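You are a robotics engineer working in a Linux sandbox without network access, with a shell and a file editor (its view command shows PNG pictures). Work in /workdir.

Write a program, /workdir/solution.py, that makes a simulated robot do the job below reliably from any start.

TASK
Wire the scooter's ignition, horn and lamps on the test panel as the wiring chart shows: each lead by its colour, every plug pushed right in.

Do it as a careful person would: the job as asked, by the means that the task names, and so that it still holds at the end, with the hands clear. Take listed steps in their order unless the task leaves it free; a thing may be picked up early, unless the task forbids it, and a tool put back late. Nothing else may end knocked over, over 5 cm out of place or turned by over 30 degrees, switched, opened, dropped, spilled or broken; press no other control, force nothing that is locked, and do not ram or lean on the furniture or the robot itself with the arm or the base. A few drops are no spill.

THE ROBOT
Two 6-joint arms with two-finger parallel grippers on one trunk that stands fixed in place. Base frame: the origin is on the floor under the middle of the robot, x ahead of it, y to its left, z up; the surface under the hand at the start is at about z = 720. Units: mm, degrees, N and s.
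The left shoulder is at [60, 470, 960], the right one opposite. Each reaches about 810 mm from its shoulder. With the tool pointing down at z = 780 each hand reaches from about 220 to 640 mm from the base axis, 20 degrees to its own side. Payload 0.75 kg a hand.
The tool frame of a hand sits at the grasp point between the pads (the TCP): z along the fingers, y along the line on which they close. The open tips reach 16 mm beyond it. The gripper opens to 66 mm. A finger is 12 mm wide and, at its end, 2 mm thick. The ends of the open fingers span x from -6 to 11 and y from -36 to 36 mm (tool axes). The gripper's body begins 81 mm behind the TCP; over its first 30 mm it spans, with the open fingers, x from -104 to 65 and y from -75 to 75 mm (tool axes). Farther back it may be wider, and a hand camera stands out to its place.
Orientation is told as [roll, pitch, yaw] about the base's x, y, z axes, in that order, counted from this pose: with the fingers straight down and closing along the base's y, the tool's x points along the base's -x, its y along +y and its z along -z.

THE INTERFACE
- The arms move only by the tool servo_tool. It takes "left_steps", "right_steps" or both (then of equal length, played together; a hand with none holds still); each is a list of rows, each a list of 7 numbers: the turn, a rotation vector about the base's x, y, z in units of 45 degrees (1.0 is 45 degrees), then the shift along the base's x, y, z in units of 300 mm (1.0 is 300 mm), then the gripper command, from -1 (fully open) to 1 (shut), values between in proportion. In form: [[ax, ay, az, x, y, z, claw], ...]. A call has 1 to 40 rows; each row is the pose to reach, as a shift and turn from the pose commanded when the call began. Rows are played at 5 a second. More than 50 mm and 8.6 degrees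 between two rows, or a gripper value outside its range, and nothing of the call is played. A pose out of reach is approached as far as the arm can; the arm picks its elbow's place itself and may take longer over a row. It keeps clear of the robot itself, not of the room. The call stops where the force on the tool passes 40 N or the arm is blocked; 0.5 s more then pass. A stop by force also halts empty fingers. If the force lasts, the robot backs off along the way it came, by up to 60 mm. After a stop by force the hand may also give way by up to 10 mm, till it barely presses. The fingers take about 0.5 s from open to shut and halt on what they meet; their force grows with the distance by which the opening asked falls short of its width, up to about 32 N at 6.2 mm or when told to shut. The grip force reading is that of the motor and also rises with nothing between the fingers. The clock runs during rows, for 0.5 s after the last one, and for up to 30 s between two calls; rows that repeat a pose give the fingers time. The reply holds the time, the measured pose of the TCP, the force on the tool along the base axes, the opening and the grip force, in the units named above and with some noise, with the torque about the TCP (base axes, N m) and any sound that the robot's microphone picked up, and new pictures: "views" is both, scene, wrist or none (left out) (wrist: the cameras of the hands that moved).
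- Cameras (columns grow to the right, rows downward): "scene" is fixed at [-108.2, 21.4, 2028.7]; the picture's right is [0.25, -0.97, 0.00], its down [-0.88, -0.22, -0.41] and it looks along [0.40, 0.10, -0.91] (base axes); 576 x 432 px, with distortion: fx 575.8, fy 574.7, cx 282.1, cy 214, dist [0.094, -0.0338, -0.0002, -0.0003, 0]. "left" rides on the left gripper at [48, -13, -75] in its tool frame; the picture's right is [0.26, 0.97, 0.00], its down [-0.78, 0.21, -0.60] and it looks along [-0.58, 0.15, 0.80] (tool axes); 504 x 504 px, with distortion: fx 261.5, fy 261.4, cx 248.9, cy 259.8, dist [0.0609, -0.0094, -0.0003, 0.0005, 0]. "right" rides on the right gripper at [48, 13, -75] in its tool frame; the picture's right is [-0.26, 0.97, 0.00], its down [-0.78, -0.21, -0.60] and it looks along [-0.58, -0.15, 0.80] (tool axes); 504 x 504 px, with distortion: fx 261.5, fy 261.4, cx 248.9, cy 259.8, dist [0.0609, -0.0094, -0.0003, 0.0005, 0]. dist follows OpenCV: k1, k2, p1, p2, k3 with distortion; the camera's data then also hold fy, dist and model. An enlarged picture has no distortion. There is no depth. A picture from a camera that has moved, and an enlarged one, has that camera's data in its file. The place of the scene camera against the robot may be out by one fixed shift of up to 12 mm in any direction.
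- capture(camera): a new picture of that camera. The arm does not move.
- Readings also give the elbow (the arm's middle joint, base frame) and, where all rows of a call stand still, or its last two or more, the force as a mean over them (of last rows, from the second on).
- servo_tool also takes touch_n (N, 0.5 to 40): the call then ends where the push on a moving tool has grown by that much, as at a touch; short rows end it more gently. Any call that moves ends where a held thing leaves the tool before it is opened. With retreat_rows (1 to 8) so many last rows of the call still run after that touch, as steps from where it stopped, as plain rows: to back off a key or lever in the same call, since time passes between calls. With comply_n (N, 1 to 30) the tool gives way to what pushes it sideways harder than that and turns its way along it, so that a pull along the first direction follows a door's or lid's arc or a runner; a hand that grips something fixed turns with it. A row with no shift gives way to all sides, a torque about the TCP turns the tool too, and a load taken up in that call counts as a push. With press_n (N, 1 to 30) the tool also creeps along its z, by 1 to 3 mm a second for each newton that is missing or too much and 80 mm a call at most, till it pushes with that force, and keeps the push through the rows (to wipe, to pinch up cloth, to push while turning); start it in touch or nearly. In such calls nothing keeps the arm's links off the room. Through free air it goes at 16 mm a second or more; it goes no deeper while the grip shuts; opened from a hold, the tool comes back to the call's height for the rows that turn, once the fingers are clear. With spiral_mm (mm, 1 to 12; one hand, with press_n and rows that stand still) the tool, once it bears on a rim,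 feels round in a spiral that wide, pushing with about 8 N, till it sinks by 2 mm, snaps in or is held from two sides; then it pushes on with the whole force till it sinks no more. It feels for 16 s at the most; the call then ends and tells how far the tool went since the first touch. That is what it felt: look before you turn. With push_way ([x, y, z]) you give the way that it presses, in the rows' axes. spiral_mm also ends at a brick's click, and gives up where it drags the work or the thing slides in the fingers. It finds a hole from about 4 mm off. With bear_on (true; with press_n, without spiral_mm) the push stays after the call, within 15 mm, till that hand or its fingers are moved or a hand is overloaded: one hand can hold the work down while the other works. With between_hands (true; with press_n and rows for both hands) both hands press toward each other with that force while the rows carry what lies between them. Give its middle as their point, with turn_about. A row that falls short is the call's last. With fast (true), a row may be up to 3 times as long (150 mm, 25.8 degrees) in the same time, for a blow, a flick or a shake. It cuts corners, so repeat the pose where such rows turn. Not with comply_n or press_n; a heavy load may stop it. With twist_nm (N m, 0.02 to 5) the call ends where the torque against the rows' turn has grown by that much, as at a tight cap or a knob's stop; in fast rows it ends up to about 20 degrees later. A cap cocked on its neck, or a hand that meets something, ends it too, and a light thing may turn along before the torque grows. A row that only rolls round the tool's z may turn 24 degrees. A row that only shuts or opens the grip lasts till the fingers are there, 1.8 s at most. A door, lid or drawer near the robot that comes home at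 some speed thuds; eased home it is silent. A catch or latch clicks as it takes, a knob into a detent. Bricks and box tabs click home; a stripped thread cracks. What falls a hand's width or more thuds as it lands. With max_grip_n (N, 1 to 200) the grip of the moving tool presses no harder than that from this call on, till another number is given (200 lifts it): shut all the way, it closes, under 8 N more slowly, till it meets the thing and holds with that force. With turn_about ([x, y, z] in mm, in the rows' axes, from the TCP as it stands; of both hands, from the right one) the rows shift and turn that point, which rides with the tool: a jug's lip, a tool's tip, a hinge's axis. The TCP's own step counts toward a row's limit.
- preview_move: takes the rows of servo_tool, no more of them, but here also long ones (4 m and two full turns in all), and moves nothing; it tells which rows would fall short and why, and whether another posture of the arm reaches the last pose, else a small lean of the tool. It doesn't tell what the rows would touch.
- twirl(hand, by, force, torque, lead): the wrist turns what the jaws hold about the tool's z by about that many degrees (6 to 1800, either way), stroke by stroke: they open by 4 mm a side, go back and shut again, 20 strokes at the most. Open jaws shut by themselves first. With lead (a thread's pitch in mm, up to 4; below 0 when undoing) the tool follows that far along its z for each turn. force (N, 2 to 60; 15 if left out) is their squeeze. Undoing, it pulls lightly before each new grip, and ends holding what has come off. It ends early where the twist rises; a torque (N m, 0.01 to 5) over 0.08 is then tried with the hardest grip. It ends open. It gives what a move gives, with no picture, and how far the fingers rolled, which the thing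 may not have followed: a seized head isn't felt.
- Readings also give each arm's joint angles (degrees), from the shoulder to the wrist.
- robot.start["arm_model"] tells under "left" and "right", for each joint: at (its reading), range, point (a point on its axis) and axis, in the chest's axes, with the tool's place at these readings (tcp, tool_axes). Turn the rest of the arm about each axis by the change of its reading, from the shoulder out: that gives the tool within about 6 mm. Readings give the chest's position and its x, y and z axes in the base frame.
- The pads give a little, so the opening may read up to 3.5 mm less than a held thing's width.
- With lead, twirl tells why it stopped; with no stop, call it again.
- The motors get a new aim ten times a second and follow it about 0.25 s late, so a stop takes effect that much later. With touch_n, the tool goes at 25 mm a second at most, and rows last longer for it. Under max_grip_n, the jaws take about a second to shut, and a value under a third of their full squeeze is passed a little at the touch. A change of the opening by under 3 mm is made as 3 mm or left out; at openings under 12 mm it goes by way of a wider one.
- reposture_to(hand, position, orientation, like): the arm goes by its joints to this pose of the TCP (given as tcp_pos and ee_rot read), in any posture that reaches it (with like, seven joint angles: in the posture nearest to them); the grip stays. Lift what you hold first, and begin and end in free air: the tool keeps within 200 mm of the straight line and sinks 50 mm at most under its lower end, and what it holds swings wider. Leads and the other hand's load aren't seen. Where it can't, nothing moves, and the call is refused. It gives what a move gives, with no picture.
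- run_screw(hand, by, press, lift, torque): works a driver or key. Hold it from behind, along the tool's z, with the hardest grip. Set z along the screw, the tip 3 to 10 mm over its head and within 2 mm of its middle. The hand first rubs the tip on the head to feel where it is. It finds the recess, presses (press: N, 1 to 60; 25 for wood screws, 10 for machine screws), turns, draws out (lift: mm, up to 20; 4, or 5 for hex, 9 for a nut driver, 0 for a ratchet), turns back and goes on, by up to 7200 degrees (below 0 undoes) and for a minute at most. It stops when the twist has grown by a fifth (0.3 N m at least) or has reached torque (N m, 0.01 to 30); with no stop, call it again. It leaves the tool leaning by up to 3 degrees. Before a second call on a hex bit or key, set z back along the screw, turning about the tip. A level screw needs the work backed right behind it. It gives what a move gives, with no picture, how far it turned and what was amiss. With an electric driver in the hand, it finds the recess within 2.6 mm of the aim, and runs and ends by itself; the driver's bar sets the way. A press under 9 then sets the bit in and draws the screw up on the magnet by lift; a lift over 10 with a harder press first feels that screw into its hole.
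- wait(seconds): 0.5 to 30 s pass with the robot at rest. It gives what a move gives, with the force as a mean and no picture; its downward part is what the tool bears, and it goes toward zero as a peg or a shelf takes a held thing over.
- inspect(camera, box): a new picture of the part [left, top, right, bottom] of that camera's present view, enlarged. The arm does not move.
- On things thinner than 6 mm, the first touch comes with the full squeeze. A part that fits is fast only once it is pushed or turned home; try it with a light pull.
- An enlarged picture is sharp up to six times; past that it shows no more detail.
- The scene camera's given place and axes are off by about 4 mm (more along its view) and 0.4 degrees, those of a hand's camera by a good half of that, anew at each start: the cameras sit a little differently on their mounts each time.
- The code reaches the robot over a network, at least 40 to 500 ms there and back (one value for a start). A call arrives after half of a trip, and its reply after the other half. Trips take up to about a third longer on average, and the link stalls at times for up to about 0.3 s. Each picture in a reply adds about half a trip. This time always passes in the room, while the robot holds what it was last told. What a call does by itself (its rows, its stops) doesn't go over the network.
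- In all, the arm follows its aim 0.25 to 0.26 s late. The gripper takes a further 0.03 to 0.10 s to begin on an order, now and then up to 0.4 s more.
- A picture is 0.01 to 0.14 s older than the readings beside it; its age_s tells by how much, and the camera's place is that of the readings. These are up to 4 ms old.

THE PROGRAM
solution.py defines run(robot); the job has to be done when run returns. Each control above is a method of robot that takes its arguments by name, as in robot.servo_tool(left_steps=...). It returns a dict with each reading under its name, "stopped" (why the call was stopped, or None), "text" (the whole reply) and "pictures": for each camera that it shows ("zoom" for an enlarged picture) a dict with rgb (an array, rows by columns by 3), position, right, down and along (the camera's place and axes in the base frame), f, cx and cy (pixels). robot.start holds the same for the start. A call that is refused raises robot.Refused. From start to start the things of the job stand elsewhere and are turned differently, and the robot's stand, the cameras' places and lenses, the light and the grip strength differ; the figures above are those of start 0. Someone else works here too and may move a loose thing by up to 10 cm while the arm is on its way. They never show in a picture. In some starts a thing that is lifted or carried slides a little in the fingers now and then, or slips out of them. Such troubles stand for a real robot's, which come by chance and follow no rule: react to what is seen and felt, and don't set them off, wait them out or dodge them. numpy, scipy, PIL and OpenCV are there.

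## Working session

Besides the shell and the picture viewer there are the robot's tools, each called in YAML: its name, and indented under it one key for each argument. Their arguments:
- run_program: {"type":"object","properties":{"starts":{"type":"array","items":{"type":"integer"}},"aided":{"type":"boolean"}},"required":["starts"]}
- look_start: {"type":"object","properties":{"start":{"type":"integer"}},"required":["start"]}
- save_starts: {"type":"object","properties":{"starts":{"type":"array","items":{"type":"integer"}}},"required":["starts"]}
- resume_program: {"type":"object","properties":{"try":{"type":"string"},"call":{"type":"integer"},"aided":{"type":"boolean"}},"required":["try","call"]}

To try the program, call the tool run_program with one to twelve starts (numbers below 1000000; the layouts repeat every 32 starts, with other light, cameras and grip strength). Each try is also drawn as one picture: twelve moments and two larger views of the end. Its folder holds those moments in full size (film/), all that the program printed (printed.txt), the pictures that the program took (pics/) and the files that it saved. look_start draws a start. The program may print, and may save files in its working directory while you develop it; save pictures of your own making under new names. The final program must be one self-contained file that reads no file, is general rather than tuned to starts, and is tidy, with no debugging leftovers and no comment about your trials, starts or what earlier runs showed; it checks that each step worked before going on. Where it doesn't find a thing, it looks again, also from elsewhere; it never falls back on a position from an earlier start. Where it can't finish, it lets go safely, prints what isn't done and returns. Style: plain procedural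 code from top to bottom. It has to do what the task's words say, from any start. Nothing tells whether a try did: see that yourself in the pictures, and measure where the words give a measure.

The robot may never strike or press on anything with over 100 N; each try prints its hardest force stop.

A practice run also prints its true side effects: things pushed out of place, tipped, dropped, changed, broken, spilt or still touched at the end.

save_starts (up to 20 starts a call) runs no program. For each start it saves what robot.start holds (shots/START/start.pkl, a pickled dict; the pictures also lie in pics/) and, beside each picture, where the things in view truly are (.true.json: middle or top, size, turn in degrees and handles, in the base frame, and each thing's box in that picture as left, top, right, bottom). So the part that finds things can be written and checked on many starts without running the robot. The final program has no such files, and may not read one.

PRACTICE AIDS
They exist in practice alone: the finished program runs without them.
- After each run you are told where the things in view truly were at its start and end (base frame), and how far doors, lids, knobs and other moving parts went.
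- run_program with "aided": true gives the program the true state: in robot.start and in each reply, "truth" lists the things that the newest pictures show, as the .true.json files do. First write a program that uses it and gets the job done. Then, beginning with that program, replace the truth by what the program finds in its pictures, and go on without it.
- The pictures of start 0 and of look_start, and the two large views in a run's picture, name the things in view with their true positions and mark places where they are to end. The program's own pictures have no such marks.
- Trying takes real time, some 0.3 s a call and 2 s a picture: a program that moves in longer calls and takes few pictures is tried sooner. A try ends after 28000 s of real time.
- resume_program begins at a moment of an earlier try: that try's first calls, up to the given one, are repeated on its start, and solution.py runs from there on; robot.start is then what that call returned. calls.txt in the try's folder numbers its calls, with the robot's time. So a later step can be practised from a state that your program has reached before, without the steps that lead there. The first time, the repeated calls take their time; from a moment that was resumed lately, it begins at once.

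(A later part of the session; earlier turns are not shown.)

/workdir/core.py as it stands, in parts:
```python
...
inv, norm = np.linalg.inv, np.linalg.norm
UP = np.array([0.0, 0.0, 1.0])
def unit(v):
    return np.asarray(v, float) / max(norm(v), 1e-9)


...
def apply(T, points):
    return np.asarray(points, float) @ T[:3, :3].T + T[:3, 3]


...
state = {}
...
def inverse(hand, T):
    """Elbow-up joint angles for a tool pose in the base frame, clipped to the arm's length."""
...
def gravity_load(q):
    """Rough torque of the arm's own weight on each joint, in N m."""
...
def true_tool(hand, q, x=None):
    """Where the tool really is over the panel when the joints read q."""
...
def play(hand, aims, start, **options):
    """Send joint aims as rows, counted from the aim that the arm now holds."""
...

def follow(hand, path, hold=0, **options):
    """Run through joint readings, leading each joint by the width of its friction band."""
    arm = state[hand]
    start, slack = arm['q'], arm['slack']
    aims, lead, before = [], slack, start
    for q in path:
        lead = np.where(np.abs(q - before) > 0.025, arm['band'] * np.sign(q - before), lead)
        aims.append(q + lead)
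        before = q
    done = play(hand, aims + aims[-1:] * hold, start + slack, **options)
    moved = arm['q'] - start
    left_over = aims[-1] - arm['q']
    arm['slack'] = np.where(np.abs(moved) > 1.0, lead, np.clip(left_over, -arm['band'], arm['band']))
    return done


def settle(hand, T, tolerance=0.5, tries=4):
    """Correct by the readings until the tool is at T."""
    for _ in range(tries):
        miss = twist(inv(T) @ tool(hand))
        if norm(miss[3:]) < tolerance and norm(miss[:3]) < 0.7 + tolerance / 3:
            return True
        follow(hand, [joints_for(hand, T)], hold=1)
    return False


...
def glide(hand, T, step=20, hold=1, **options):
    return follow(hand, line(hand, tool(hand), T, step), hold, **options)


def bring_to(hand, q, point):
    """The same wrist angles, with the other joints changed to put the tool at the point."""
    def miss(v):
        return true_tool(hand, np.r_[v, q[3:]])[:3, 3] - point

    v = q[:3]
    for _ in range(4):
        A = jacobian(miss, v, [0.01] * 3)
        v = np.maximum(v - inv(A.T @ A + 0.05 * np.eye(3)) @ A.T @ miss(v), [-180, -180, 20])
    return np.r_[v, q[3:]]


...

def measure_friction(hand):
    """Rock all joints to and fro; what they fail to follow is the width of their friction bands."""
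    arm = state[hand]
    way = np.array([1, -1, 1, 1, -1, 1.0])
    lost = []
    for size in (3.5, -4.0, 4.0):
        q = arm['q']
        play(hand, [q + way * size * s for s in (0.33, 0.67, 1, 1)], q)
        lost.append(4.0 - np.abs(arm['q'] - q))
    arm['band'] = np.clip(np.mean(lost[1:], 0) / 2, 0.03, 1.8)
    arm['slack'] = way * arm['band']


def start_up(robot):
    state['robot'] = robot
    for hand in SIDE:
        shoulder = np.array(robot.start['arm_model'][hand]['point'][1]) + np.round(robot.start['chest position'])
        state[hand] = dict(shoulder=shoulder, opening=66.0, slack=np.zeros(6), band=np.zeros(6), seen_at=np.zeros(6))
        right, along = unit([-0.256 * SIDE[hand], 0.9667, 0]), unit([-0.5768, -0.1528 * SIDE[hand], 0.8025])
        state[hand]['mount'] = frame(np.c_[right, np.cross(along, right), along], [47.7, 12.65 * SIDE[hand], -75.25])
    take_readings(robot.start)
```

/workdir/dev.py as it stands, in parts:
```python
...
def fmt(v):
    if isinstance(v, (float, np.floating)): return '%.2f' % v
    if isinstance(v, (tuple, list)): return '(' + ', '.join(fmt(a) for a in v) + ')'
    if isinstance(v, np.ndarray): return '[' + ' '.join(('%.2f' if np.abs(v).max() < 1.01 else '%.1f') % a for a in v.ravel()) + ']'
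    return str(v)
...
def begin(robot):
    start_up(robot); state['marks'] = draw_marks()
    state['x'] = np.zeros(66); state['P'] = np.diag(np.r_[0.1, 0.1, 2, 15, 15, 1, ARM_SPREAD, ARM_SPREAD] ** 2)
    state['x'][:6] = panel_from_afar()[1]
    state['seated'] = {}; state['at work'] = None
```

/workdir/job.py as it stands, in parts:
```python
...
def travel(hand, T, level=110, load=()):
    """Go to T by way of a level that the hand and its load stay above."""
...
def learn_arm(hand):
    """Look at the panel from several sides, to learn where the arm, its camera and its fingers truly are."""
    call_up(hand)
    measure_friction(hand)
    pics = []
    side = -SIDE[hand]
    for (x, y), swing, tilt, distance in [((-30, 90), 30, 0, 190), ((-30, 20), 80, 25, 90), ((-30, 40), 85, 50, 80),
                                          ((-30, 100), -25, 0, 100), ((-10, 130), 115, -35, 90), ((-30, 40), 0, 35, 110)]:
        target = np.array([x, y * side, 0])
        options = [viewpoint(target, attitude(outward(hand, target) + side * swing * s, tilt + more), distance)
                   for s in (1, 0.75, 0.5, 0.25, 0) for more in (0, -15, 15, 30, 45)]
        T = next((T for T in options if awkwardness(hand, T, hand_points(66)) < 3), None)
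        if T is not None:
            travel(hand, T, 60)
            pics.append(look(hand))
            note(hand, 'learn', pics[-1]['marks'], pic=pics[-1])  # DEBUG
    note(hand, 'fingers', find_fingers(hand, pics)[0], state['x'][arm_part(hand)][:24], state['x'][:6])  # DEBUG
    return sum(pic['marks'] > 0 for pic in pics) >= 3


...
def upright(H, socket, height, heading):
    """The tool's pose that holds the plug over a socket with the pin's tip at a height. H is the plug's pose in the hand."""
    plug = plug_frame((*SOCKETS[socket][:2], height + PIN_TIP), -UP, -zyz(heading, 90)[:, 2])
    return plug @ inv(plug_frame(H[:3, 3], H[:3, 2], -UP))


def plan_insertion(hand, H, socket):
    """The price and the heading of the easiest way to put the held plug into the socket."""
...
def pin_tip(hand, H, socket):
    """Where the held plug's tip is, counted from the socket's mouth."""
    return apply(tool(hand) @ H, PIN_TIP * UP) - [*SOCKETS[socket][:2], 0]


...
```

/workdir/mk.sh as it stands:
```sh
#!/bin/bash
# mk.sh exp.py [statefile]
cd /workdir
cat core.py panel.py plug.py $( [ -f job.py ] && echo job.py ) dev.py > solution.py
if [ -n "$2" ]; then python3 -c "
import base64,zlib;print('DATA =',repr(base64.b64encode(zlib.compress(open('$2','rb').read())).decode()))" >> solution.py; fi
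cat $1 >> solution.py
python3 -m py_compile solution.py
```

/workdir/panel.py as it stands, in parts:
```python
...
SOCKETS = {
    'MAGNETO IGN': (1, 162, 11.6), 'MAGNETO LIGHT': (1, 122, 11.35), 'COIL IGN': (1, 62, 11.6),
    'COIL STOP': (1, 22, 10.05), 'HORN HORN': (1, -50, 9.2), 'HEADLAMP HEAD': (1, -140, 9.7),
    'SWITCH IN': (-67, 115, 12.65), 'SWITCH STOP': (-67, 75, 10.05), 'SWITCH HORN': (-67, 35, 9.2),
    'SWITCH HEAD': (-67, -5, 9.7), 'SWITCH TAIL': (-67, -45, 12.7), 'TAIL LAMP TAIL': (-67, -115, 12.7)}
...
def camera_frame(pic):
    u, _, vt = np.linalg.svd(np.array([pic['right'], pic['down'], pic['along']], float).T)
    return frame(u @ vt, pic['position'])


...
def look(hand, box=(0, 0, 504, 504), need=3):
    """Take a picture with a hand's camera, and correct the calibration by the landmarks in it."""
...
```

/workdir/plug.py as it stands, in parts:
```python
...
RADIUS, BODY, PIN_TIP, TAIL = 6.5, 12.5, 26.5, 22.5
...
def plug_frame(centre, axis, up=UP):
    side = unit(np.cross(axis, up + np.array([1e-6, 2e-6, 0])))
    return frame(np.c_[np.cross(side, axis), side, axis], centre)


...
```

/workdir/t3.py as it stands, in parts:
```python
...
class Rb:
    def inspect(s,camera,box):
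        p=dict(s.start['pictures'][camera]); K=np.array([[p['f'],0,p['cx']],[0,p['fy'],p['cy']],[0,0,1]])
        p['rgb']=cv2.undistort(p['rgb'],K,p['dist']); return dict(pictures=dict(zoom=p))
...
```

```bash
cd /workdir && cat e4.py e5.py e6.py | cut -c1-220; head -c 2500 runs/009_start7/printed.txt
```

```text
def tilt(az, t):
    return rot('Z', az) @ rot('Y', -t) @ R0
def qread(h):
    q = joints(h)
    return min(ik(h, *pose(h)), key=lambda s: np.abs(s - q).max())
def jrows(h, qc, seq):
    p0, Ra = fk(h, qc)
    rows = [[*(Rot.from_matrix(R @ Ra.T).as_rotvec(degrees=True) / 45), *((p - p0) / 300), S['claw'][h]] for p, R in (fk(h, q) for q in seq)]
    S['last'] = S['robot'].servo_tool(**{h + '_steps': [[float(v) for v in r] for r in rows]})
def run(robot):
    init(robot)
    S['claw'] = dict(left=-1, right=-1)
    gotoq('right', np.array([400, -200, 900]), rpy(0, 0, 0), claw=0.55)
    pic = robot.capture(camera='scene')['pictures']['scene']
    u, v = project(pic, [420, -200, 960]); print(u, v)
    for i, az in enumerate((35, -55)):
        gotoq('right', np.array([400, -200, 850]), rpy(0, 0, az + 30))
        u, v = project(pic, [410, -200, 910])
        snap('scene', f'g{i}', [u - 130, v - 98, u + 130, v + 98])
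    gotoq('right', np.array([330, -350, 950]), rpy(0, 0, 0), it=1)
    h = 'left'
    gotoq(h, np.array([400, 200, 870]), tilt(-80, 50), claw=0.55)
    qc = qread(h); q0 = qc.copy()
    def step(d, n=1):
        nonlocal qc
        jrows(h, qc, [qc + d * (k + 1) / n for k in range(n)] + [qc + d]); qc = qc + d
        print(f"{(qc - q0)[0]:.2f}", qread(h) - qc, S['last'][h + '_ft_force'], S['last'][h + '_ft_torque'])
    sg = np.array([1, -1, -1, 1, 1, 1.])
    step(sg * 3, 3)
    for _ in range(2):
        S['last'] = robot.wait(seconds=2); print('wait', qread(h) - qc, S['last'][h + '_mean force'])
    for _ in range(12): step(-sg * 0.25)
    for _ in range(12): step(sg * 0.25)
    step(-sg * 3, 1)
    step(sg * 3, 1)
    step(-sg * 6, 6)
    for _ in range(2):
        jrows(h, qc, [qc + sg * a * (-1) ** k for k, a in enumerate(np.linspace(1.5, 0, 12))] + [qc]); print('dither', qread(h) - qc)
def run(robot):
    begin(robot); h = 'left'
    measure_friction(h); print('band', state[h]['band'])
    swing('right', inv(nudge(state['x'][:6])) @ frame(attitude(0, 0), (330, -380, 950)))
    for p, R in (((-10, 90, 190), attitude(0, 0)), ((-30, 200, 110), attitude(90, -30))):
        T = frame(R, p); swing(h, T); say(h, 'swing', T); pic = look(h); print('marks', pic['marks']); say(h, 'seen', T)
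    print(state['x'][:36])
    plugs = find_plugs(pic, 'yellow', np.array([0, 250, BOARD_Z + 7]), (120, 60))
    for s, P in plugs: print(s, P[:3, 3], heading_of(P[:3, 2]))
    P = max((P for _, P in plugs), key=lambda P: P[0, 3])
    G = grasp_pose(P); state[h]['opening'] = 30
    T = frame(p=(0, 0, 40)) @ G; glide(h, T, hold=1); say(h, 'hover', T); settle(h, T); say(h, 'hover', T)
    pic = look(h); keep('hover', pic); print('marks', pic['marks']); say(h, 'seen', T)
    plugs = find_plugs(pic, 'yellow', P[:3, 3], (10, 10))
    for s, P in plugs: print(s, P[:3, 3], heading_of(P[:3, 2]))
    G = grasp_pose(plugs[0][1])
    T = frame(p=(0, 0, 6)) @ G; glide(h, T, step=10, hold=1); say(h, 'low', T); settle(h, T); say(h, 'low', T)
    glide(h, G, step=3, hold=1); say(h, 'down', G); settle(h, G, tries=2); say(h, 'down', G)
    pic = look(h); keep('down', pic); print('marks', pic['marks']); say(h, 'seen', G)
    scene('s0', P[:3, 3] + [0, 40, 40], 130)
    set_opening(h, 0, rows=4); say(h, 'shut', G); print(state['reply']['text'])
    keep('shut', look(h, (170, 110, 370, 310)))
    T = frame(p=(0, 0, 70)) @ G; glide(h, T, hold=1); say(h, 'up', T)
    keep('up', look(h, (170, 110, 370, 310))); scene('s1', P[:3, 3] + [0, 40, 40], 130)
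    glide(h, frame(attitude(30, 10), (0, 150, 70))); say(h, 'mid')
    T = frame(attitude(15, 50), (-8, 120, 55)); glide(h, T, hold=1); say(h, 'over', T)
    pic = look(h); keep('over', pic); print('marks', pic['marks']); scene('s2', (0, 180, 30), 180)
    dump()
def run(robot):
    begin(robot); h = 'left'
    measure_friction(h); print('band', state[h]['band'])
    swing('right', inv(nudge(state['x'][:6])) @ frame(attitude(0, 0), (330, -380, 950)))
    for p, R in (((-10, 90, 190), attitude(0, 0)), ((-20, 40, 90), attitude(25, 25)), ((-10, 20, 60), attitude(25, 50)), ((-10, 20, 50), attitude(25, 45))):
        T = frame(R, p); swing(h, T); pic = look(h); print('marks', pic['marks']); say(h, 'seen', T)
    keep('a', pic)
    qc = state[h]['q'].copy(); log = []
    def step(d, n=1, picture=True):
        nonlocal qc
        play(h, [qc + d * (i + 1) / n for i in range(n)], qc); qc = qc + d
        qr = state[h]['q'].copy(); t = state['reply']['clock']
        if picture:
            pic = state['robot'].inspect(camera=h, box=[0, 0, 504, 504])['pictures']['zoom']
            C = camera_frame(pic); qp = inverse(h, C @ inv(state[h]['mount']))
            pic['T'] = true_tool(h, qp) @ tool_camera(h)
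            T, w, n = locate(pic, np.diag([.3, .3, .3, 2, 2, 2.]) ** 2, 8)
            if T is None: print('none'); return
            Tr = true_tool(h, qr) @ tool_camera(h)
            tip = lambda T: apply(T, [0, -40, 105])
            print(t, 'read', qr - qc, 'cam', qp - qc, 'n', n, 'pnp', tip(T), 'pnp-cam', tip(T) - tip(pic['T']), 'pnp-read', tip(T) - tip(Tr), 'age', pic.get('age_s'))
        else: print(t, 'read', qr - qc)
    sg = np.array([1, -1, -1, 1, 1, 1.])
    step(sg * 2, 2)
    for _ in range(12): step(-sg * 0.15)
    for _ in range(12): step(sg * 0.15)
    for s in (-1.6, 1.6, -1.6, 1.6, -1.4, 1.4, -1.4, 1.4): step(sg * s, picture=False)
    for s in (0.05,)*8 + (0,)*4: step(sg * s, picture=False)
band [0.19 0.58 0.34 0.14 0.13 0.03]
marks 25
seen tcp [-13.28  86.59 179.53] q [-34.9  18.1  86.5   0.1  75.6 -34.9] miss [ -0.8    0.93   2.56  -3.28  -3.41 -10.47] F [-3.7  2.2 -1.1] gap 65.9 t 10.3 
marks 20
seen tcp [-18.67  44.25  91.99] q [-50.8  25.1  98.2  32.4  54.1 -91.5] miss [ 0.47 -0.24  0.32  1.33  4.25  1.99] F [-0.1 -0.5  1.8] gap 65.9 t 13.7 
marks 13
seen tcp [-9.53 17.67 62.87] q [ -60.5   36.4   97.4   63.6   59.6 -122.8] miss [-0.29 -0.2  -0.56  0.47 -2.33  2.87] F [-1.1  3.5  2.1] gap 65.9 t 16.1 
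Traceback (most recent call last):
  File "solution.py", line 561, in run
    step(sg * 2, 2)
    ~~~~^^^^^^^^^^^
  File "solution.py", line 558, in step
    print(t, 'read', qr - qc, 'cam', qp - qc, 'n', n, 'pnp-cam', tip(T) - tip(pic['T']), 'pnp-read', tip(T) - tip(Tr))
                                                                 ~~~^^^
  File "solution.py", line 557, in <lambda>
    tip = lambda T: apply(T, [0, -20, 105])
                    ~~~~~^^^^^^^^^^^^^^^^^^
  File "solution.py", line 43, in apply
    return np.asarray(points, float) @ T[:3, :3].T + T[:3, 3]
                                       ~^^^^^^^^
TypeError: 'NoneType' object is not subscriptable
```

```bash
cd /workdir && tail -n +7 runs/010_start7/printed.txt | sed -E 's/ n [0-9]+ pnp \[[^]]*\]//; s/pnp-read.*//; s/ +/ /g' | cut -c1-160 | head -50
```

```text
seen tcp [-8.93 19. 62.82] q [ -60.4 36.4 97.5 63.8 59.7 -123.2] miss [-0.3 -0.37 -0.36 1.07 -1. 2.82] F [-1.4 3.4 0.6] gap 65.9 t 16.1 
marks 16
seen tcp [-8.82 20.96 50.63] q [ -58.7 36.5 96.9 58.8 56.6 -119.4] miss [-0.15 -0.14 0.3 1.18 0.96 0.63] F [-1.8 3.9 2.3] gap 65.9 t 17.6 
19.3 read [ 0.15 1.76 0.34 -0.05 -0.78 0.07] cam [ 0.19 1.72 0.28 -0.1 -0.79 0.18] pnp-cam [-0.1 -0.45 -0.08] 
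20.5 read [ 0.35 1.57 0.03 0.04 -0.61 0.31] cam [ 0.35 1.53 0.1 0.11 -0.61 0.21] pnp-cam [-0.04 -0.48 -0.14] 
21.8 read [ 0.43 1.39 -0.11 -0.12 -0.44 0.27] cam [ 0.38 1.35 -0.08 -0.19 -0.42 0.24] pnp-cam [ 0.41 -0.21 -0. ] 
23.1 read [ 0.47 1.27 -0.35 -0.01 -0.25 0.21] cam [ 0.45 1.2 -0.26 -0.02 -0.29 0.16] pnp-cam [ 0.24 -0.35 0.01] 
24.4 read [ 0.39 1.07 -0.47 -0.01 -0.1 0.24] cam [ 0.35 1.02 -0.41 -0.08 -0.11 0.24] pnp-cam [ 0.51 -0.12 -0.18] 
25.7 read [ 0.32 0.91 -0.5 0.13 -0.11 0.1 ] cam [ 0.29 0.86 -0.46 0.07 -0.08 0.11] pnp-cam [ 0.22 -0.23 -0.17] 
27.1 read [ 0.46 0.81 -0.57 -0.13 -0.34 0.37] cam [ 0.44 0.72 -0.41 -0.08 -0.4 0.23] pnp-cam [ 0.12 -0.43 0.05] 
28.4 read [ 0.38 0.63 -0.46 -0.07 -0.18 0.32] cam [ 0.34 0.6 -0.39 0.04 -0.26 0.2 ] pnp-cam [ 0.08 -0.06 0.11] 
29.8 read [ 0.28 0.48 -0.37 0.17 -0.09 -0.19] cam [ 0.23 0.4 -0.28 0.08 -0.17 -0.03] pnp-cam [ 0.31 -0.08 -0.11] 
31.1 read [ 0.31 0.35 -0.58 0.12 -0.07 0.15] cam [ 0.29 0.27 -0.4 0.19 -0.15 0.01] pnp-cam [ 0.31 -0.17 -0.04] 
32.5 read [ 0.32 0.33 -0.63 -0.35 0.08 0.38] cam [ 0.28 0.27 -0.53 -0.31 0.02 0.29] pnp-cam [ 0.33 -0.02 0.11] 
33.8 read [ 0.43 0.12 -0.33 -0.04 -0.3 0.14] cam [ 0.38 0.09 -0.29 -0.08 -0.24 0.08] pnp-cam [ 0.32 -0.21 -0.06] 
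35.2 read [ 0.44 0.09 -0.37 0.15 -0.14 -0.13] cam [ 0.41 0.07 -0.34 0.18 -0.15 -0.17] pnp-cam [ 0.11 0.03 -0.07] 
36.5 read [ 0.26 0.32 -0.18 0.08 -0.36 -0.02] cam [ 0.2 0.25 -0.1 0.04 -0.33 -0.11] pnp-cam [ 0.46 -0.07 0.03] 
38.0 read [ 0.16 0.5 -0.06 -0.09 -0.46 0.35] cam [ 0.21 0.41 0.02 -0.14 -0.49 0.39] pnp-cam [ 0.09 -0.11 -0.14] 
39.4 read [ 0.09 0.65 0.02 -0.04 -0.53 0.19] cam [ 0.08 0.56 0.13 0.04 -0.61 0.15] pnp-cam [ 0.21 -0.08 -0.18] 
40.7 read [ 0.08 0.73 0.21 -0.17 -0.7 0.29] cam [ 0.09 0.69 0.26 -0.12 -0.7 0.24] pnp-cam [ 0.38 0. -0.31] 
42.1 read [ 0.11 0.96 -0.11 -0.22 -0.3 0.27] cam [ 0.06 0.84 -0.11 -0.26 -0.34 0.3 ] pnp-cam [ 0.24 0.09 -0.26] 
43.5 read [ 0. 1.03 -0.04 -0.28 -0.44 0.22] cam [-0.07 1.01 -0.08 -0.34 -0.42 0.2 ] pnp-cam [ 0.36 0.15 -0.14] 
44.9 read [ 0.12 1.22 -0. -0.43 -0.59 0.43] cam [ 0.05 1.12 0.09 -0.44 -0.55 0.36] pnp-cam [ 0.4 -0.07 -0.09] 
46.2 read [ 0.06 1.29 0.16 -0.21 -0.47 0.45] cam [-0.01 1.26 0.06 -0.23 -0.34 0.32] pnp-cam [ 0.33 -0.06 -0.08] 
47.5 read [ 0.02 1.48 -0.21 -0.43 -0.28 0.49] cam [ 0.02 1.4 -0.05 -0.35 -0.4 0.4 ] pnp-cam [ 0.19 -0.32 0.07] 
48.8 read [ 0.11 1.56 0. -0.38 -0.54 0.4 ] cam [ 0.06 1.48 0.03 -0.4 -0.5 0.38] pnp-cam [ 0.32 -0.14 -0.27] 
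50.1 read [ 0.02 1.67 0.13 0.11 -0.67 -0.1 ] cam [-0.04 1.61 0.18 0.16 -0.67 -0.19] pnp-cam [ 0.31 -0.12 -0.12] 
51.5 read [ 0.02 1.77 -0.03 -0.01 -0.36 0.04] cam [ 0.02 1.74 -0.12 -0.08 -0.3 0.13] pnp-cam [-0.08 -0.3 -0.14] 
52.8 read [ 0.22 0.13 -0.73 -0.02 0.2 0.56]
53.7 read [ 0.19 1.82 -0.09 -0.59 -0.27 0.54]
54.6 read [ 0.33 0.14 -0.4 0.16 -0.16 0.09]
55.5 read [ 0.17 1.58 0.35 -0.47 -0.62 0.19]
56.5 read [ 0.07 0.18 -0.33 0.04 0.04 0.22]
57.4 read [ 0.16 1.6 0.48 -0.51 -0.72 -0.11]
58.3 read [ 0.27 0.12 -0.44 0.16 -0. 0.01]
59.2 read [ 0.28 1.55 0.58 0.02 -0.91 -0.23]
60.1 read [ 0.24 1.59 0.26 -0.1 -0.77 0.18]
61.1 read [ 0.21 1.61 0.3 -0.12 -0.88 0.22]
62.0 read [ 0.2 1.63 0.08 -0.22 -0.75 0.5 ]
63.0 read [ 0.17 1.71 -0.19 -0.24 -0.31 0.53]
63.8 read [ 0.13 1.66 -0.3 -0.37 -0.33 0.72]
64.8 read [ 0.18 1.68 -0.38 -0.45 -0.39 0.8 ]
65.7 read [ 0.16 1.73 -0.41 -0.43 -0.38 0.79]
66.7 read [ 0.09 1.78 -0.36 -0.38 -0.37 0.68]
67.6 read [ 0.11 1.71 -0.31 -0.33 -0.46 0.67]
68.6 read [ 0.11 1.72 -0.4 -0.42 -0.36 0.71]
69.6 read [ 0.1 1.68 -0.38 -0.38 -0.43 0.7 ]
70.5 read [ 0.1 1.69 -0.47 -0.46 -0.33 0.74]
```

```bash
cd /workdir && grep -h "band" runs/0*/printed.txt | cut -c1-120; grep -l band runs/0*/printed.txt; sed -n 1,30p runs/006_start4/printed.txt | cut -c1-60
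```

```text
band [0.17 0.58 0.39 0.16 0.23 0.03]
band [0.19 0.58 0.34 0.14 0.13 0.03]
band [0.2  0.57 0.34 0.15 0.18 0.08]
band [0.12 0.48 0.26 0.17 0.09 0.15] [ 0.    4.31  4.08 -0.08  0.1   0.  ]
band [0.09 0.71 0.57 0.22 0.49 0.03] [ 0.    5.44  4.1  -0.06  0.1   0.  ]
band [0.03 0.53 0.43 0.3  0.29 0.03] [ 0.    3.6   3.83 -0.03  0.11  0.01]
band [0.14 0.6  0.55 0.18 0.37 0.2 ] [ 0.    4.29  4.09 -0.08  0.1   0.  ]
band [0.09 0.55 0.52 0.3  0.24 0.03] [ 0.    3.54  3.84 -0.02  0.12  0.01]
runs/008_start7/printed.txt
runs/009_start7/printed.txt
runs/010_start7/printed.txt
runs/011_start7/printed.txt
runs/013_start4/printed.txt
runs/013_start7/printed.txt
right gotoq [ 330 -300  950] tcp_pos=[329.4, -298.9, 953.7] 
left gotoq [300 560 950] tcp_pos=[298.4, 558.1, 950.6] ee_ro
left gotoq [436. 197. 954.] tcp_pos=[434.5, 200.0, 953.2] ee
left gotoq [436.  97. 914.] tcp_pos=[435.7, 98.3, 913.9] ee_
left gotoq [436. 257. 884.] tcp_pos=[435.1, 255.3, 878.0] ee
left gotoq [426. 257. 884.] tcp_pos=[426.1, 256.7, 885.7] ee
left gotoq [426. 257. 874.] tcp_pos=[426.1, 256.9, 875.0] ee
left gotoq [426. 257. 874.] tcp_pos=[423.3, 260.8, 879.1] ee
left gotoq [426. 157. 874.] tcp_pos=[426.9, 157.5, 873.1] ee
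left gotoq [376. 207. 874.] tcp_pos=[376.6, 204.2, 870.6] ee
left gotoq [376. 207. 874.] tcp_pos=[372.9, 208.2, 879.3] ee
left gotoq [406. 327. 874.] tcp_pos=[403.3, 326.4, 866.8] ee
left gotoq [406. 357. 874.] tcp_pos=[565.2, 364.4, 935.9] ee
left gotoq [406. 357. 854.] tcp_pos=[409.2, 358.0, 867.7] ee
left gotoq [436. 357. 854.] tcp_pos=[431.4, 357.4, 850.9] ee
left gotoq [436. 197. 954.] tcp_pos=[437.2, 198.8, 952.9] ee
left gotoq [300 560 950] tcp_pos=[301.5, 556.8, 951.4] ee_ro
right gotoq [396. -23. 914.] tcp_pos=[393.5, -26.8, 910.8] e
right gotoq [406.  37. 884.] tcp_pos=[408.0, 36.3, 883.6] ee
right gotoq [426.  -3. 874.] tcp_pos=[425.3, -1.0, 864.1] ee
right gotoq [426.  -3. 874.] tcp_pos=[426.2, -5.1, 886.6] ee
right gotoq [426.  87. 874.] tcp_pos=[427.2, 85.4, 873.1] ee
right gotoq [376. 127. 874.] tcp_pos=[371.8, 127.8, 854.8] e
right gotoq [376.  67. 874.] tcp_pos=[378.1, 68.9, 880.6] ee
right gotoq [406. -53. 874.] tcp_pos=[403.2, -54.6, 878.9] e
right gotoq [406. -63. 874.] tcp_pos=[408.9, -64.2, 887.0] e
right gotoq [406. -83. 874.] tcp_pos=[403.3, -82.0, 862.8] e
right gotoq [406. -83. 854.] tcp_pos=[405.2, -83.4, 856.2] e
right gotoq [436. -83. 854.] tcp_pos=[436.9, -84.5, 863.9] e
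right gotoq [396. -23. 914.] tcp_pos=[397.7, -24.7, 913.9] e
```

```bash
cd /workdir && python3 - <<'E'
s=open('core.py').read()
old=s[s.index('def follow'):s.index('def settle')]
new='''def follow(hand, path, hold=0, **options):
    """Run through joint readings, leading each joint by about the width of its friction band."""
    arm = state[hand]
    start, slack = arm['q'], arm['slack']
    band = np.array([0.1, 0.15, 0.1, 0.1, 0.1, 0.05]) + np.array([0, 0.075, 0.03, 0, 0, 0]) * np.abs(gravity_load(path[-1]))
    aims, lead, before = [], slack, start
    for q in path:
        lead = np.where(np.abs(q - before) > 0.025, band * np.sign(q - before), lead)
        aims.append(q + lead)
        before = q
    done = play(hand, aims + aims[-1:] * hold, start + slack, **options)
    arm['slack'] = np.where(np.abs(arm['q'] - start) > 1.0, lead, np.clip(aims[-1] - arm['q'], -band, band))
    return done


'''
s=s.replace(old,new)
old=s[s.index('def measure_friction'):s.index('def start_up')]
s=s.replace(old,'').replace(" band=np.zeros(6),","")
s=s.replace('''def bring_to(hand, q, point):
    """The same wrist angles, with the other joints changed to put the tool at the point."""
    def miss(v):
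        return true_tool(hand, np.r_[v, q[3:]])[:3, 3] - point
''','''def bring_to(hand, q, place, point=(0, 0, 0)):
    """The same wrist angles, with the other joints changed to put a point of the tool at a place."""
    def miss(v):
        return apply(true_tool(hand, np.r_[v, q[3:]]), point) - place
''')
open('core.py','w').write(s)
s=open('job.py').read()
s=s.replace("    measure_friction(hand)\n","")
open('job.py','w').write(s)
E
cat > e12.py <<'E'
def fine_q(h):
    pic = state['robot'].inspect(camera=h, box=[200, 200, 290, 290])['pictures']['zoom']
    return inverse(h, camera_frame(pic) @ inv(state[h]['mount']))
def run(robot):
    begin(robot); state['at work'] = 'right'
    H = plug_frame((2.5, 0, 13.2), unit([.77, 0, .64])); tip = apply(H, PIN_TIP * UP)
    for h, sockets in (('left', ['MAGNETO IGN', 'MAGNETO LIGHT', 'SWITCH IN', 'COIL STOP']), ('right', ['HORN HORN', 'SWITCH HORN', 'HEADLAMP HEAD', 'TAIL LAMP TAIL'])):
        learn_arm(h); state[h]['opening'] = 13
        for mode in ('read', 'cam'):
            for socket in sockets:
                price, heading = plan_insertion(h, H, socket)
                if price == np.inf: continue
                travel(h, upright(H, socket, 20, heading), 45)
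                glide(h, upright(H, socket, 9, heading), step=8)
                before = pin_tip(h, H, socket)
                pic = look(h, (90, 0, 410, 320))
                out = [fmt(before), pic['marks'], fmt(pin_tip(h, H, socket)), '>']
                for i, z in enumerate((6, 4, 3, 2, 2, 2, 2, 2, -1, -4)):
                    e = pin_tip(h, H, socket)
                    if z > 0 and norm(e[:2]) < 0.7 and e[2] < 3.5: continue
                    follow(h, [bring_to(h, state[h]['q'], [*SOCKETS[socket][:2], min(z, e[2] + 0.1) if e[2] > 1 else z], tip)], hold=1)
                    if mode == 'cam' or z < 0:
                        q = fine_q(h)
                        out.append(('!' if z < 0 else '') + fmt(apply(true_tool(h, q), tip) - [*SOCKETS[socket][:2], 0]))
                        if mode == 'cam': state[h]['q'] = q
                    else: out.append(fmt(pin_tip(h, H, socket)))
                print('B', h[0], mode, socket, *out)
E
./mk.sh e12.py
```

```text
(no output)
```

run_program:
  starts: [7,30]

```text
start 7: the program ran to its end; ended at 288 s after 239 calls; force stops 0; side effects: none; picture: runs/018_start7/film.png
truly, at the start (base frame, mm): red lead middle [520.0, 468.0, 735.0]; red plug middle [496.0, 385.0, 739.0], turned 0.0 degrees; red plug middle [544.0, 385.0, 739.0], turned 0.0 degrees; yellow lead middle [430.0, 468.0, 735.0]; yellow plug middle [406.0, 385.0, 739.0], turned 0.0 degrees; yellow plug middle [454.0, 385.0, 739.0], turned 0.0 degrees; white lead middle [339.0, 468.0, 735.0]; white plug middle [316.0, 385.0, 739.0], turned 0.0 degrees; white plug middle [364.0, 385.0, 739.0], turned 0.0 degrees; green lead middle [519.0, -200.0, 735.0]; green plug middle [494.0, -116.0, 739.0], turned 0.0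 degrees; green plug middle [542.0, -116.0, 739.0], turned 0.0 degrees; blue lead middle [429.0, -200.0, 735.0]; blue plug middle [404.0, -116.0, 739.0], turned 0.0 degrees; blue plug middle [452.0, -116.0, 739.0], turned 0.0 degrees; purple lead middle [338.0, -200.0, 735.0]
truly, at the end (base frame, mm): red lead middle [520.0, 468.0, 735.0]; red plug middle [496.0, 385.0, 739.0], turned 0.0 degrees; red plug middle [544.0, 385.0, 739.0], turned 0.0 degrees; yellow lead middle [430.0, 468.0, 735.0]; yellow plug middle [406.0, 385.0, 739.0], turned 0.0 degrees; yellow plug middle [454.0, 385.0, 739.0], turned 0.0 degrees; white lead middle [339.0, 468.0, 735.0]; white plug middle [316.0, 385.0, 739.0], turned 0.0 degrees; white plug middle [364.0, 385.0, 739.0], turned 0.0 degrees; green lead middle [519.0, -200.0, 735.0]; green plug middle [494.0, -116.0, 739.0], turned 0.0 degrees; green plug middle [542.0, -116.0, 739.0], turned 0.0 degrees; blue lead middle [429.0, -200.0, 735.0]; blue plug middle [404.0, -116.0, 739.0], turned 0.0 degrees; blue plug middle [452.0, -116.0, 739.0], turned 0.0 degrees; purple lead middle [338.0, -200.0, 735.0]
[0.9 -1.7 2.1] [-0.6 0.8 1.9] [-1.5 0.9 1.4] [-1.2 0.4 1.0] ![-0.97 -0.12 -0.94] ![0.1 -0.3 -3.4]
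B l cam MAGNETO IGN [0.1 -0.9 10.1] 5 [0.2 -1.1 10.4] > [-1.0 0.3 5.4] [-1.2 0.8 3.2] [-0.3 -0.7 2.0] [-0.0 -0.9 2.0] [0.3 0.1 2.5] ![0.6 -0.3 -2.9] ![1.1 -0.3 -3.6]
B l cam MAGNETO LIGHT [0.7 -0.8 9.2] 8 [0.8 -0.9 9.0] > [0.1 -0.4 7.2] [-0.6 1.5 2.5] [-0.7 1.2 1.4] [-0.9 1.0 0.1] [0.5 -0.4 1.1] ![1.0 -0.4 -1.2] ![1.1 -1.5 -5.4]
B l cam SWITCH IN [-0.2 2.0 8.6] 13 [-0.4 2.3 8.8] > [1.7 -1.8 5.1] [0.5 -0.3 4.0] [-0.4 -0.5 3.5] ![0.2 -1.9 -0.9] ![0.7 -0.2 -2.8]
B l cam COIL STOP [1.4 -0.2 11.3] 7 [1.1 -0.2 11.3] > [-0.1 1.1 5.6] [-0.6 0.2 2.7] ![-0.9 0.5 -1.6] ![-0.9 -0.4 -4.0]
 140.6 r learn p007 41 | -70 -110 176 q 62 40 53 -9 76 37 g 65.9 
 143.9 r learn p008 37 | -78 -41 76 q 72 50 63 -42 49 74 g 65.9 
 146.6 r learn p009 23 | -84 -55 59 q 74 49 72 -63 47 98 g 65.9 
 152.3 r learn p010 31 | -34 -118 98 q 52 46 57 9 65 -32 g 65.9 
 161.2 r learn p011 9 | 17 -185 69 q 36 50 60 35 70 85 g 65.9 
 168.3 r learn p012 27 | -58 -88 94 q 58 37 80 4 30 -5 g 65.9 
 168.3 r fingers  0.90 [0.1 0.3 -0.8 -0.3 1.0 1.1 0.0 -0.0 -0.0 0.1 0.1 0.0 0.1 0.1 0.0 -0.0 -0.0 0.0 0.1 0.2 0.1 2.8 2.1 3.5] [-0.0 -0.0 0.1 432.6 133.9 768.3] | -58 -88 94 q 58 37 80 4 30 -5 g 65.9 
B r read HORN HORN [0.5 0.3 10.7] 5 [0.3 -0.4 9.9] > [-0.3 0.2 3.5] [-0.2 0.2 3.5] [0.1 0.1 1.6] ![0.3 -2.1 -4.0] ![-0.2 -0.5 -5.8]
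B r read SWITCH HORN [2.0 0.5 12.2] 23 [2.0 -0.7 12.4] > [0.5 -0.5 3.9] [0.7 -0.4 4.0] [0.7 -0.3 3.9] [0.3 -0.6 1.1] ![-0.5 -1.6 -2.8] ![-1.0 -1.7 -5.5]
B r read HEADLAMP HEAD [1.4 2.0 16.8] 3 [1.5 1.3 16.4] > [-1.2 -1.8 3.3] [-1.3 -1.5 2.4] [-0.4 -0.4 1.5] ![0.7 -0.7 -1.5] ![1.4 -0.2 -4.4]
B r read TAIL LAMP TAIL [1.0 -0.1 9.3] 16 [0.2 -0.8 9.0] > [-1.1 -0.7 5.0] [-0.5 -0.0 2.6] ![-0.9 -1.3 -2.8] ![0.5 -1.2 -5.7]
B r cam HORN HORN [0.1 1.8 10.4] 5 [0.6 0.8 9.8] > [-0.5 -1.0 5.1] [-1.8 -2.8 -1.3] [-0.5 -0.0 2.6] ![1.3 0.1 -0.0] ![1.0 -0.1 -6.6]
B r cam SWITCH HORN [3.0 0.9 8.9] 19 [3.4 -0.0 9.1] > [3.0 -0.8 6.2] [-0.5 -0.7 1.7] [-1.5 -1.5 -3.2] [0.06 0.81 0.63] [0.4 1.0 1.5] [0.8 0.9 3.9] [-1.2 -2.6 -2.7] [-1.1 -0.3 0.5] ![-0.6 2.0 4.1] ![2.4 1.3 -1.4]
B r cam HEADLAMP HEAD [0.1 0.2 14.4] 3 [0.1 -0.6 14.1] > [-3.3 -2.0 2.0] [-2.2 0.4 0.6] [-1.2 0.8 1.8] [-0.4 0.9 2.6] [0.8 1.0 3.0] [1.6 1.4 3.6] [-0.4 0.7 2.6] [-0.9 -0.3 1.4] ![-1.5 -1.9 -5.2] ![-0.8 -0.2 -6.2]
B r cam TAIL LAMP TAIL [-0.0 0.1 9.1] 16 [-0.6 -0.8 8.7] > [-1.7 -2.5 2.7] [-0.5 -0.1 2.6] ![1.1 1.4 -0.4] ![0.9 1.4 -2.8]

start 30: the program ran to its end; ended at 257 s after 248 calls; force stops 0; side effects: none; picture: runs/018_start30/film.png
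truly, at the start (base frame, mm): red lead middle [635.0, 439.0, 735.0]; red plug middle [609.0, 355.0, 739.0], turned -1.0 degrees; red plug middle [657.0, 355.0, 739.0], turned -1.0 degrees; yellow lead middle [545.0, 440.0, 735.0]; yellow plug middle [519.0, 357.0, 739.0], turned -1.0 degrees; yellow plug middle [567.0, 356.0, 739.0], turned -1.0 degrees; white lead middle [454.0, 441.0, 735.0]; white plug middle [429.0, 358.0, 739.0], turned -1.0 degrees; white plug middle [477.0, 357.0, 739.0], turned -1.0 degrees; green lead middle [625.0, -230.0, 735.0]; green plug middle [601.0, -146.0, 739.0], turned -1.0 degrees; green plug middle [649.0, -146.0, 739.0], turned -1.0 degrees; blue lead middle [535.0, -228.0, 735.0]; blue plug middle [511.0, -144.0, 739.0], turned -1.0 degrees; blue plug middle [559.0, -145.0, 739.0], turned -1.0 degrees; purple lead middle [444.0, -227.0, 735.0]
truly, at the end (base frame, mm): red lead middle [635.0, 439.0, 735.0]; red plug middle [609.0, 355.0, 739.0], turned -1.0 degrees; red plug middle [657.0, 355.0, 739.0], turned -1.0 degrees; yellow lead middle [545.0, 440.0, 735.0]; yellow plug middle [519.0, 357.0, 739.0], turned -1.0 degrees; yellow plug middle [567.0, 356.0, 739.0], turned -1.0 degrees; white lead middle [454.0, 441.0, 735.0]; white plug middle [429.0, 358.0, 739.0], turned -1.0 degrees; white plug middle [477.0, 357.0, 739.0], turned -1.0 degrees; green lead middle [625.0, -230.0, 735.0]; green plug middle [601.0, -146.0, 739.0], turned -1.0 degrees; green plug middle [649.0, -146.0, 739.0], turned -1.0 degrees; blue lead middle [535.0, -228.0, 735.0]; blue plug middle [511.0, -144.0, 739.0], turned -1.0 degrees; blue plug middle [559.0, -145.0, 739.0], turned -1.0 degrees; purple lead middle [444.0, -227.0,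 735.0]
] ![-0.9 0.4 -3.4] ![-0.6 2.6 -6.4]
B l cam MAGNETO IGN [-0.3 -0.8 11.6] 5 [0.4 -0.5 11.6] > [-1.0 0.5 4.5] [-1.3 0.8 2.4] [-0.7 0.5 2.2] [0.5 -0.4 2.2] ![-0.0 -0.2 -1.0] ![-0.3 0.0 -3.8]
B l cam MAGNETO LIGHT [1.7 0.8 8.4] 7 [2.1 1.2 8.4] > [0.7 2.3 6.2] [-1.2 1.5 2.9] [0.1 -0.7 3.3] ![-0.03 -0.42 0.06] ![-0.5 -0.1 -4.1]
B l cam SWITCH IN [1.8 0.2 12.0] 10 [1.9 0.5 12.0] > [-0.3 1.6 5.9] [-0.7 1.9 2.7] [0.8 -0.8 2.7] [-0.0 -2.1 1.5] [0.8 -2.0 2.2] [0.2 0.1 2.4] ![-0.38 0.54 0.66] ![-1.1 0.9 -5.9]
B l cam COIL STOP [0.1 0.2 8.9] 6 [0.7 0.3 8.5] > [1.1 -0.4 7.2] [1.4 -0.7 5.5] [0.9 -0.8 2.8] [-0.1 -0.6 2.7] ![-0.88 -0.03 -0.63] ![-1.5 0.5 -7.4]
 135.5 r learn p007 49 | -113 -109 161 q 58 35 68 -22 56 49 g 65.9 
 139.0 r learn p008 23 | -95 -38 61 q 66 58 57 -65 50 97 g 65.9 
 141.2 r learn p009 23 | -86 -50 57 q 64 59 53 -56 53 90 g 65.9 
 147.0 r learn p010 26 | -45 -135 95 q 40 45 64 22 49 -39 g 65.9 
 150.5 r learn p011 33 | -67 -82 97 q 50 44 66 -2 36 4 g 65.9 
 150.5 r fingers  0.93 [0.4 0.0 -0.2 0.0 -0.4 -2.8 0.0 -0.0 0.0 0.0 -0.1 -0.0 0.0 0.0 0.0 0.0 -0.2 -0.1 -0.0 0.1 0.0 1.2 -1.6 5.4] [-0.0 -0.0 -0.3 541.1 109.6 768.0] | -67 -82 97 q 50 44 66 -2 36 4 g 65.9 
B r read HORN HORN [1.1 -1.0 8.6] 4 [1.7 -0.1 8.3] > [-0.5 -0.1 6.8] [-0.9 0.8 4.9] [-1.3 0.0 2.3] [-1.1 -1.3 0.2] [0.12 -0.61 -0.19] ![0.6 -0.4 -3.6] ![0.4 0.7 -5.3]
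B r read SWITCH HORN [-2.0 1.0 9.6] 21 [-1.8 2.5 9.5] > [-0.0 -1.5 7.0] [0.9 -1.6 3.6] [0.4 0.0 3.8] [0.1 -0.1 1.8] ![0.5 0.9 -1.3] ![0.4 0.9 -4.7]
B r read HEADLAMP HEAD [-1.8 -0.3 7.8] 3 [-1.3 0.6 7.5] > [-1.1 -1.6 7.4] [0.2 0.3 4.3] [0.2 0.2 3.3] ![0.79 0.92 -0.77] ![0.6 0.9 -4.0]
B r read TAIL LAMP TAIL [0.6 -0.1 11.4] 10 [1.1 0.9 10.8] > [-0.7 -2.0 5.7] [-1.5 -3.1 0.0] [-0.1 -0.9 1.5] [-0.6 -0.5 1.3] [-0.2 0.5 1.1] ![0.2 1.7 -1.6] ![0.9 1.9 -4.0]
B r cam HORN HORN [0.6 0.6 10.6] 5 [1.0 1.4 10.1] > [0.8 0.3 6.3] [-2.9 -0.3 0.1] [-2.8 1.1 1.1] [-0.74 0.27 0.48] [0.5 0.4 2.6] ![1.3 1.5 0.9] ![0.4 -0.0 -3.6]
B r cam SWITCH HORN [-1.6 0.4 8.7] 17 [-1.5 1.6 8.6] > [3.1 0.2 9.3] [1.5 -1.2 3.2] [-1.5 -0.8 0.9] [-0.5 0.4 2.3] ![-0.9 0.0 -1.1] ![-0.3 1.1 -4.1]
B r cam HEADLAMP HEAD [-0.7 0.1 11.2] 3 [-0.2 1.1 10.9] > [-0.7 0.3 5.5] [-1.0 -0.2 4.0] [0.4 -1.7 1.3] [1.2 -0.3 1.3] [0.1 0.3 1.2] ![-0.7 1.3 1.2] ![-1.9 -0.8 -7.2]
B r cam TAIL LAMP TAIL [0.9 -2.1 10.9] 10 [1.4 -0.9 10.7] > [1.0 -0.8 6.2] [0.8 0.1 4.6] [0.5 0.7 4.6] [-0.0 1.1 2.3] [-0.5 0.6 1.9] [-0.5 0.6 2.1] [-1.0 -1.9 0.2] [-0.5 -1.5 0.7] ![-0.6 -1.6 0.7] ![-0.7 -0.8 -4.6]
```

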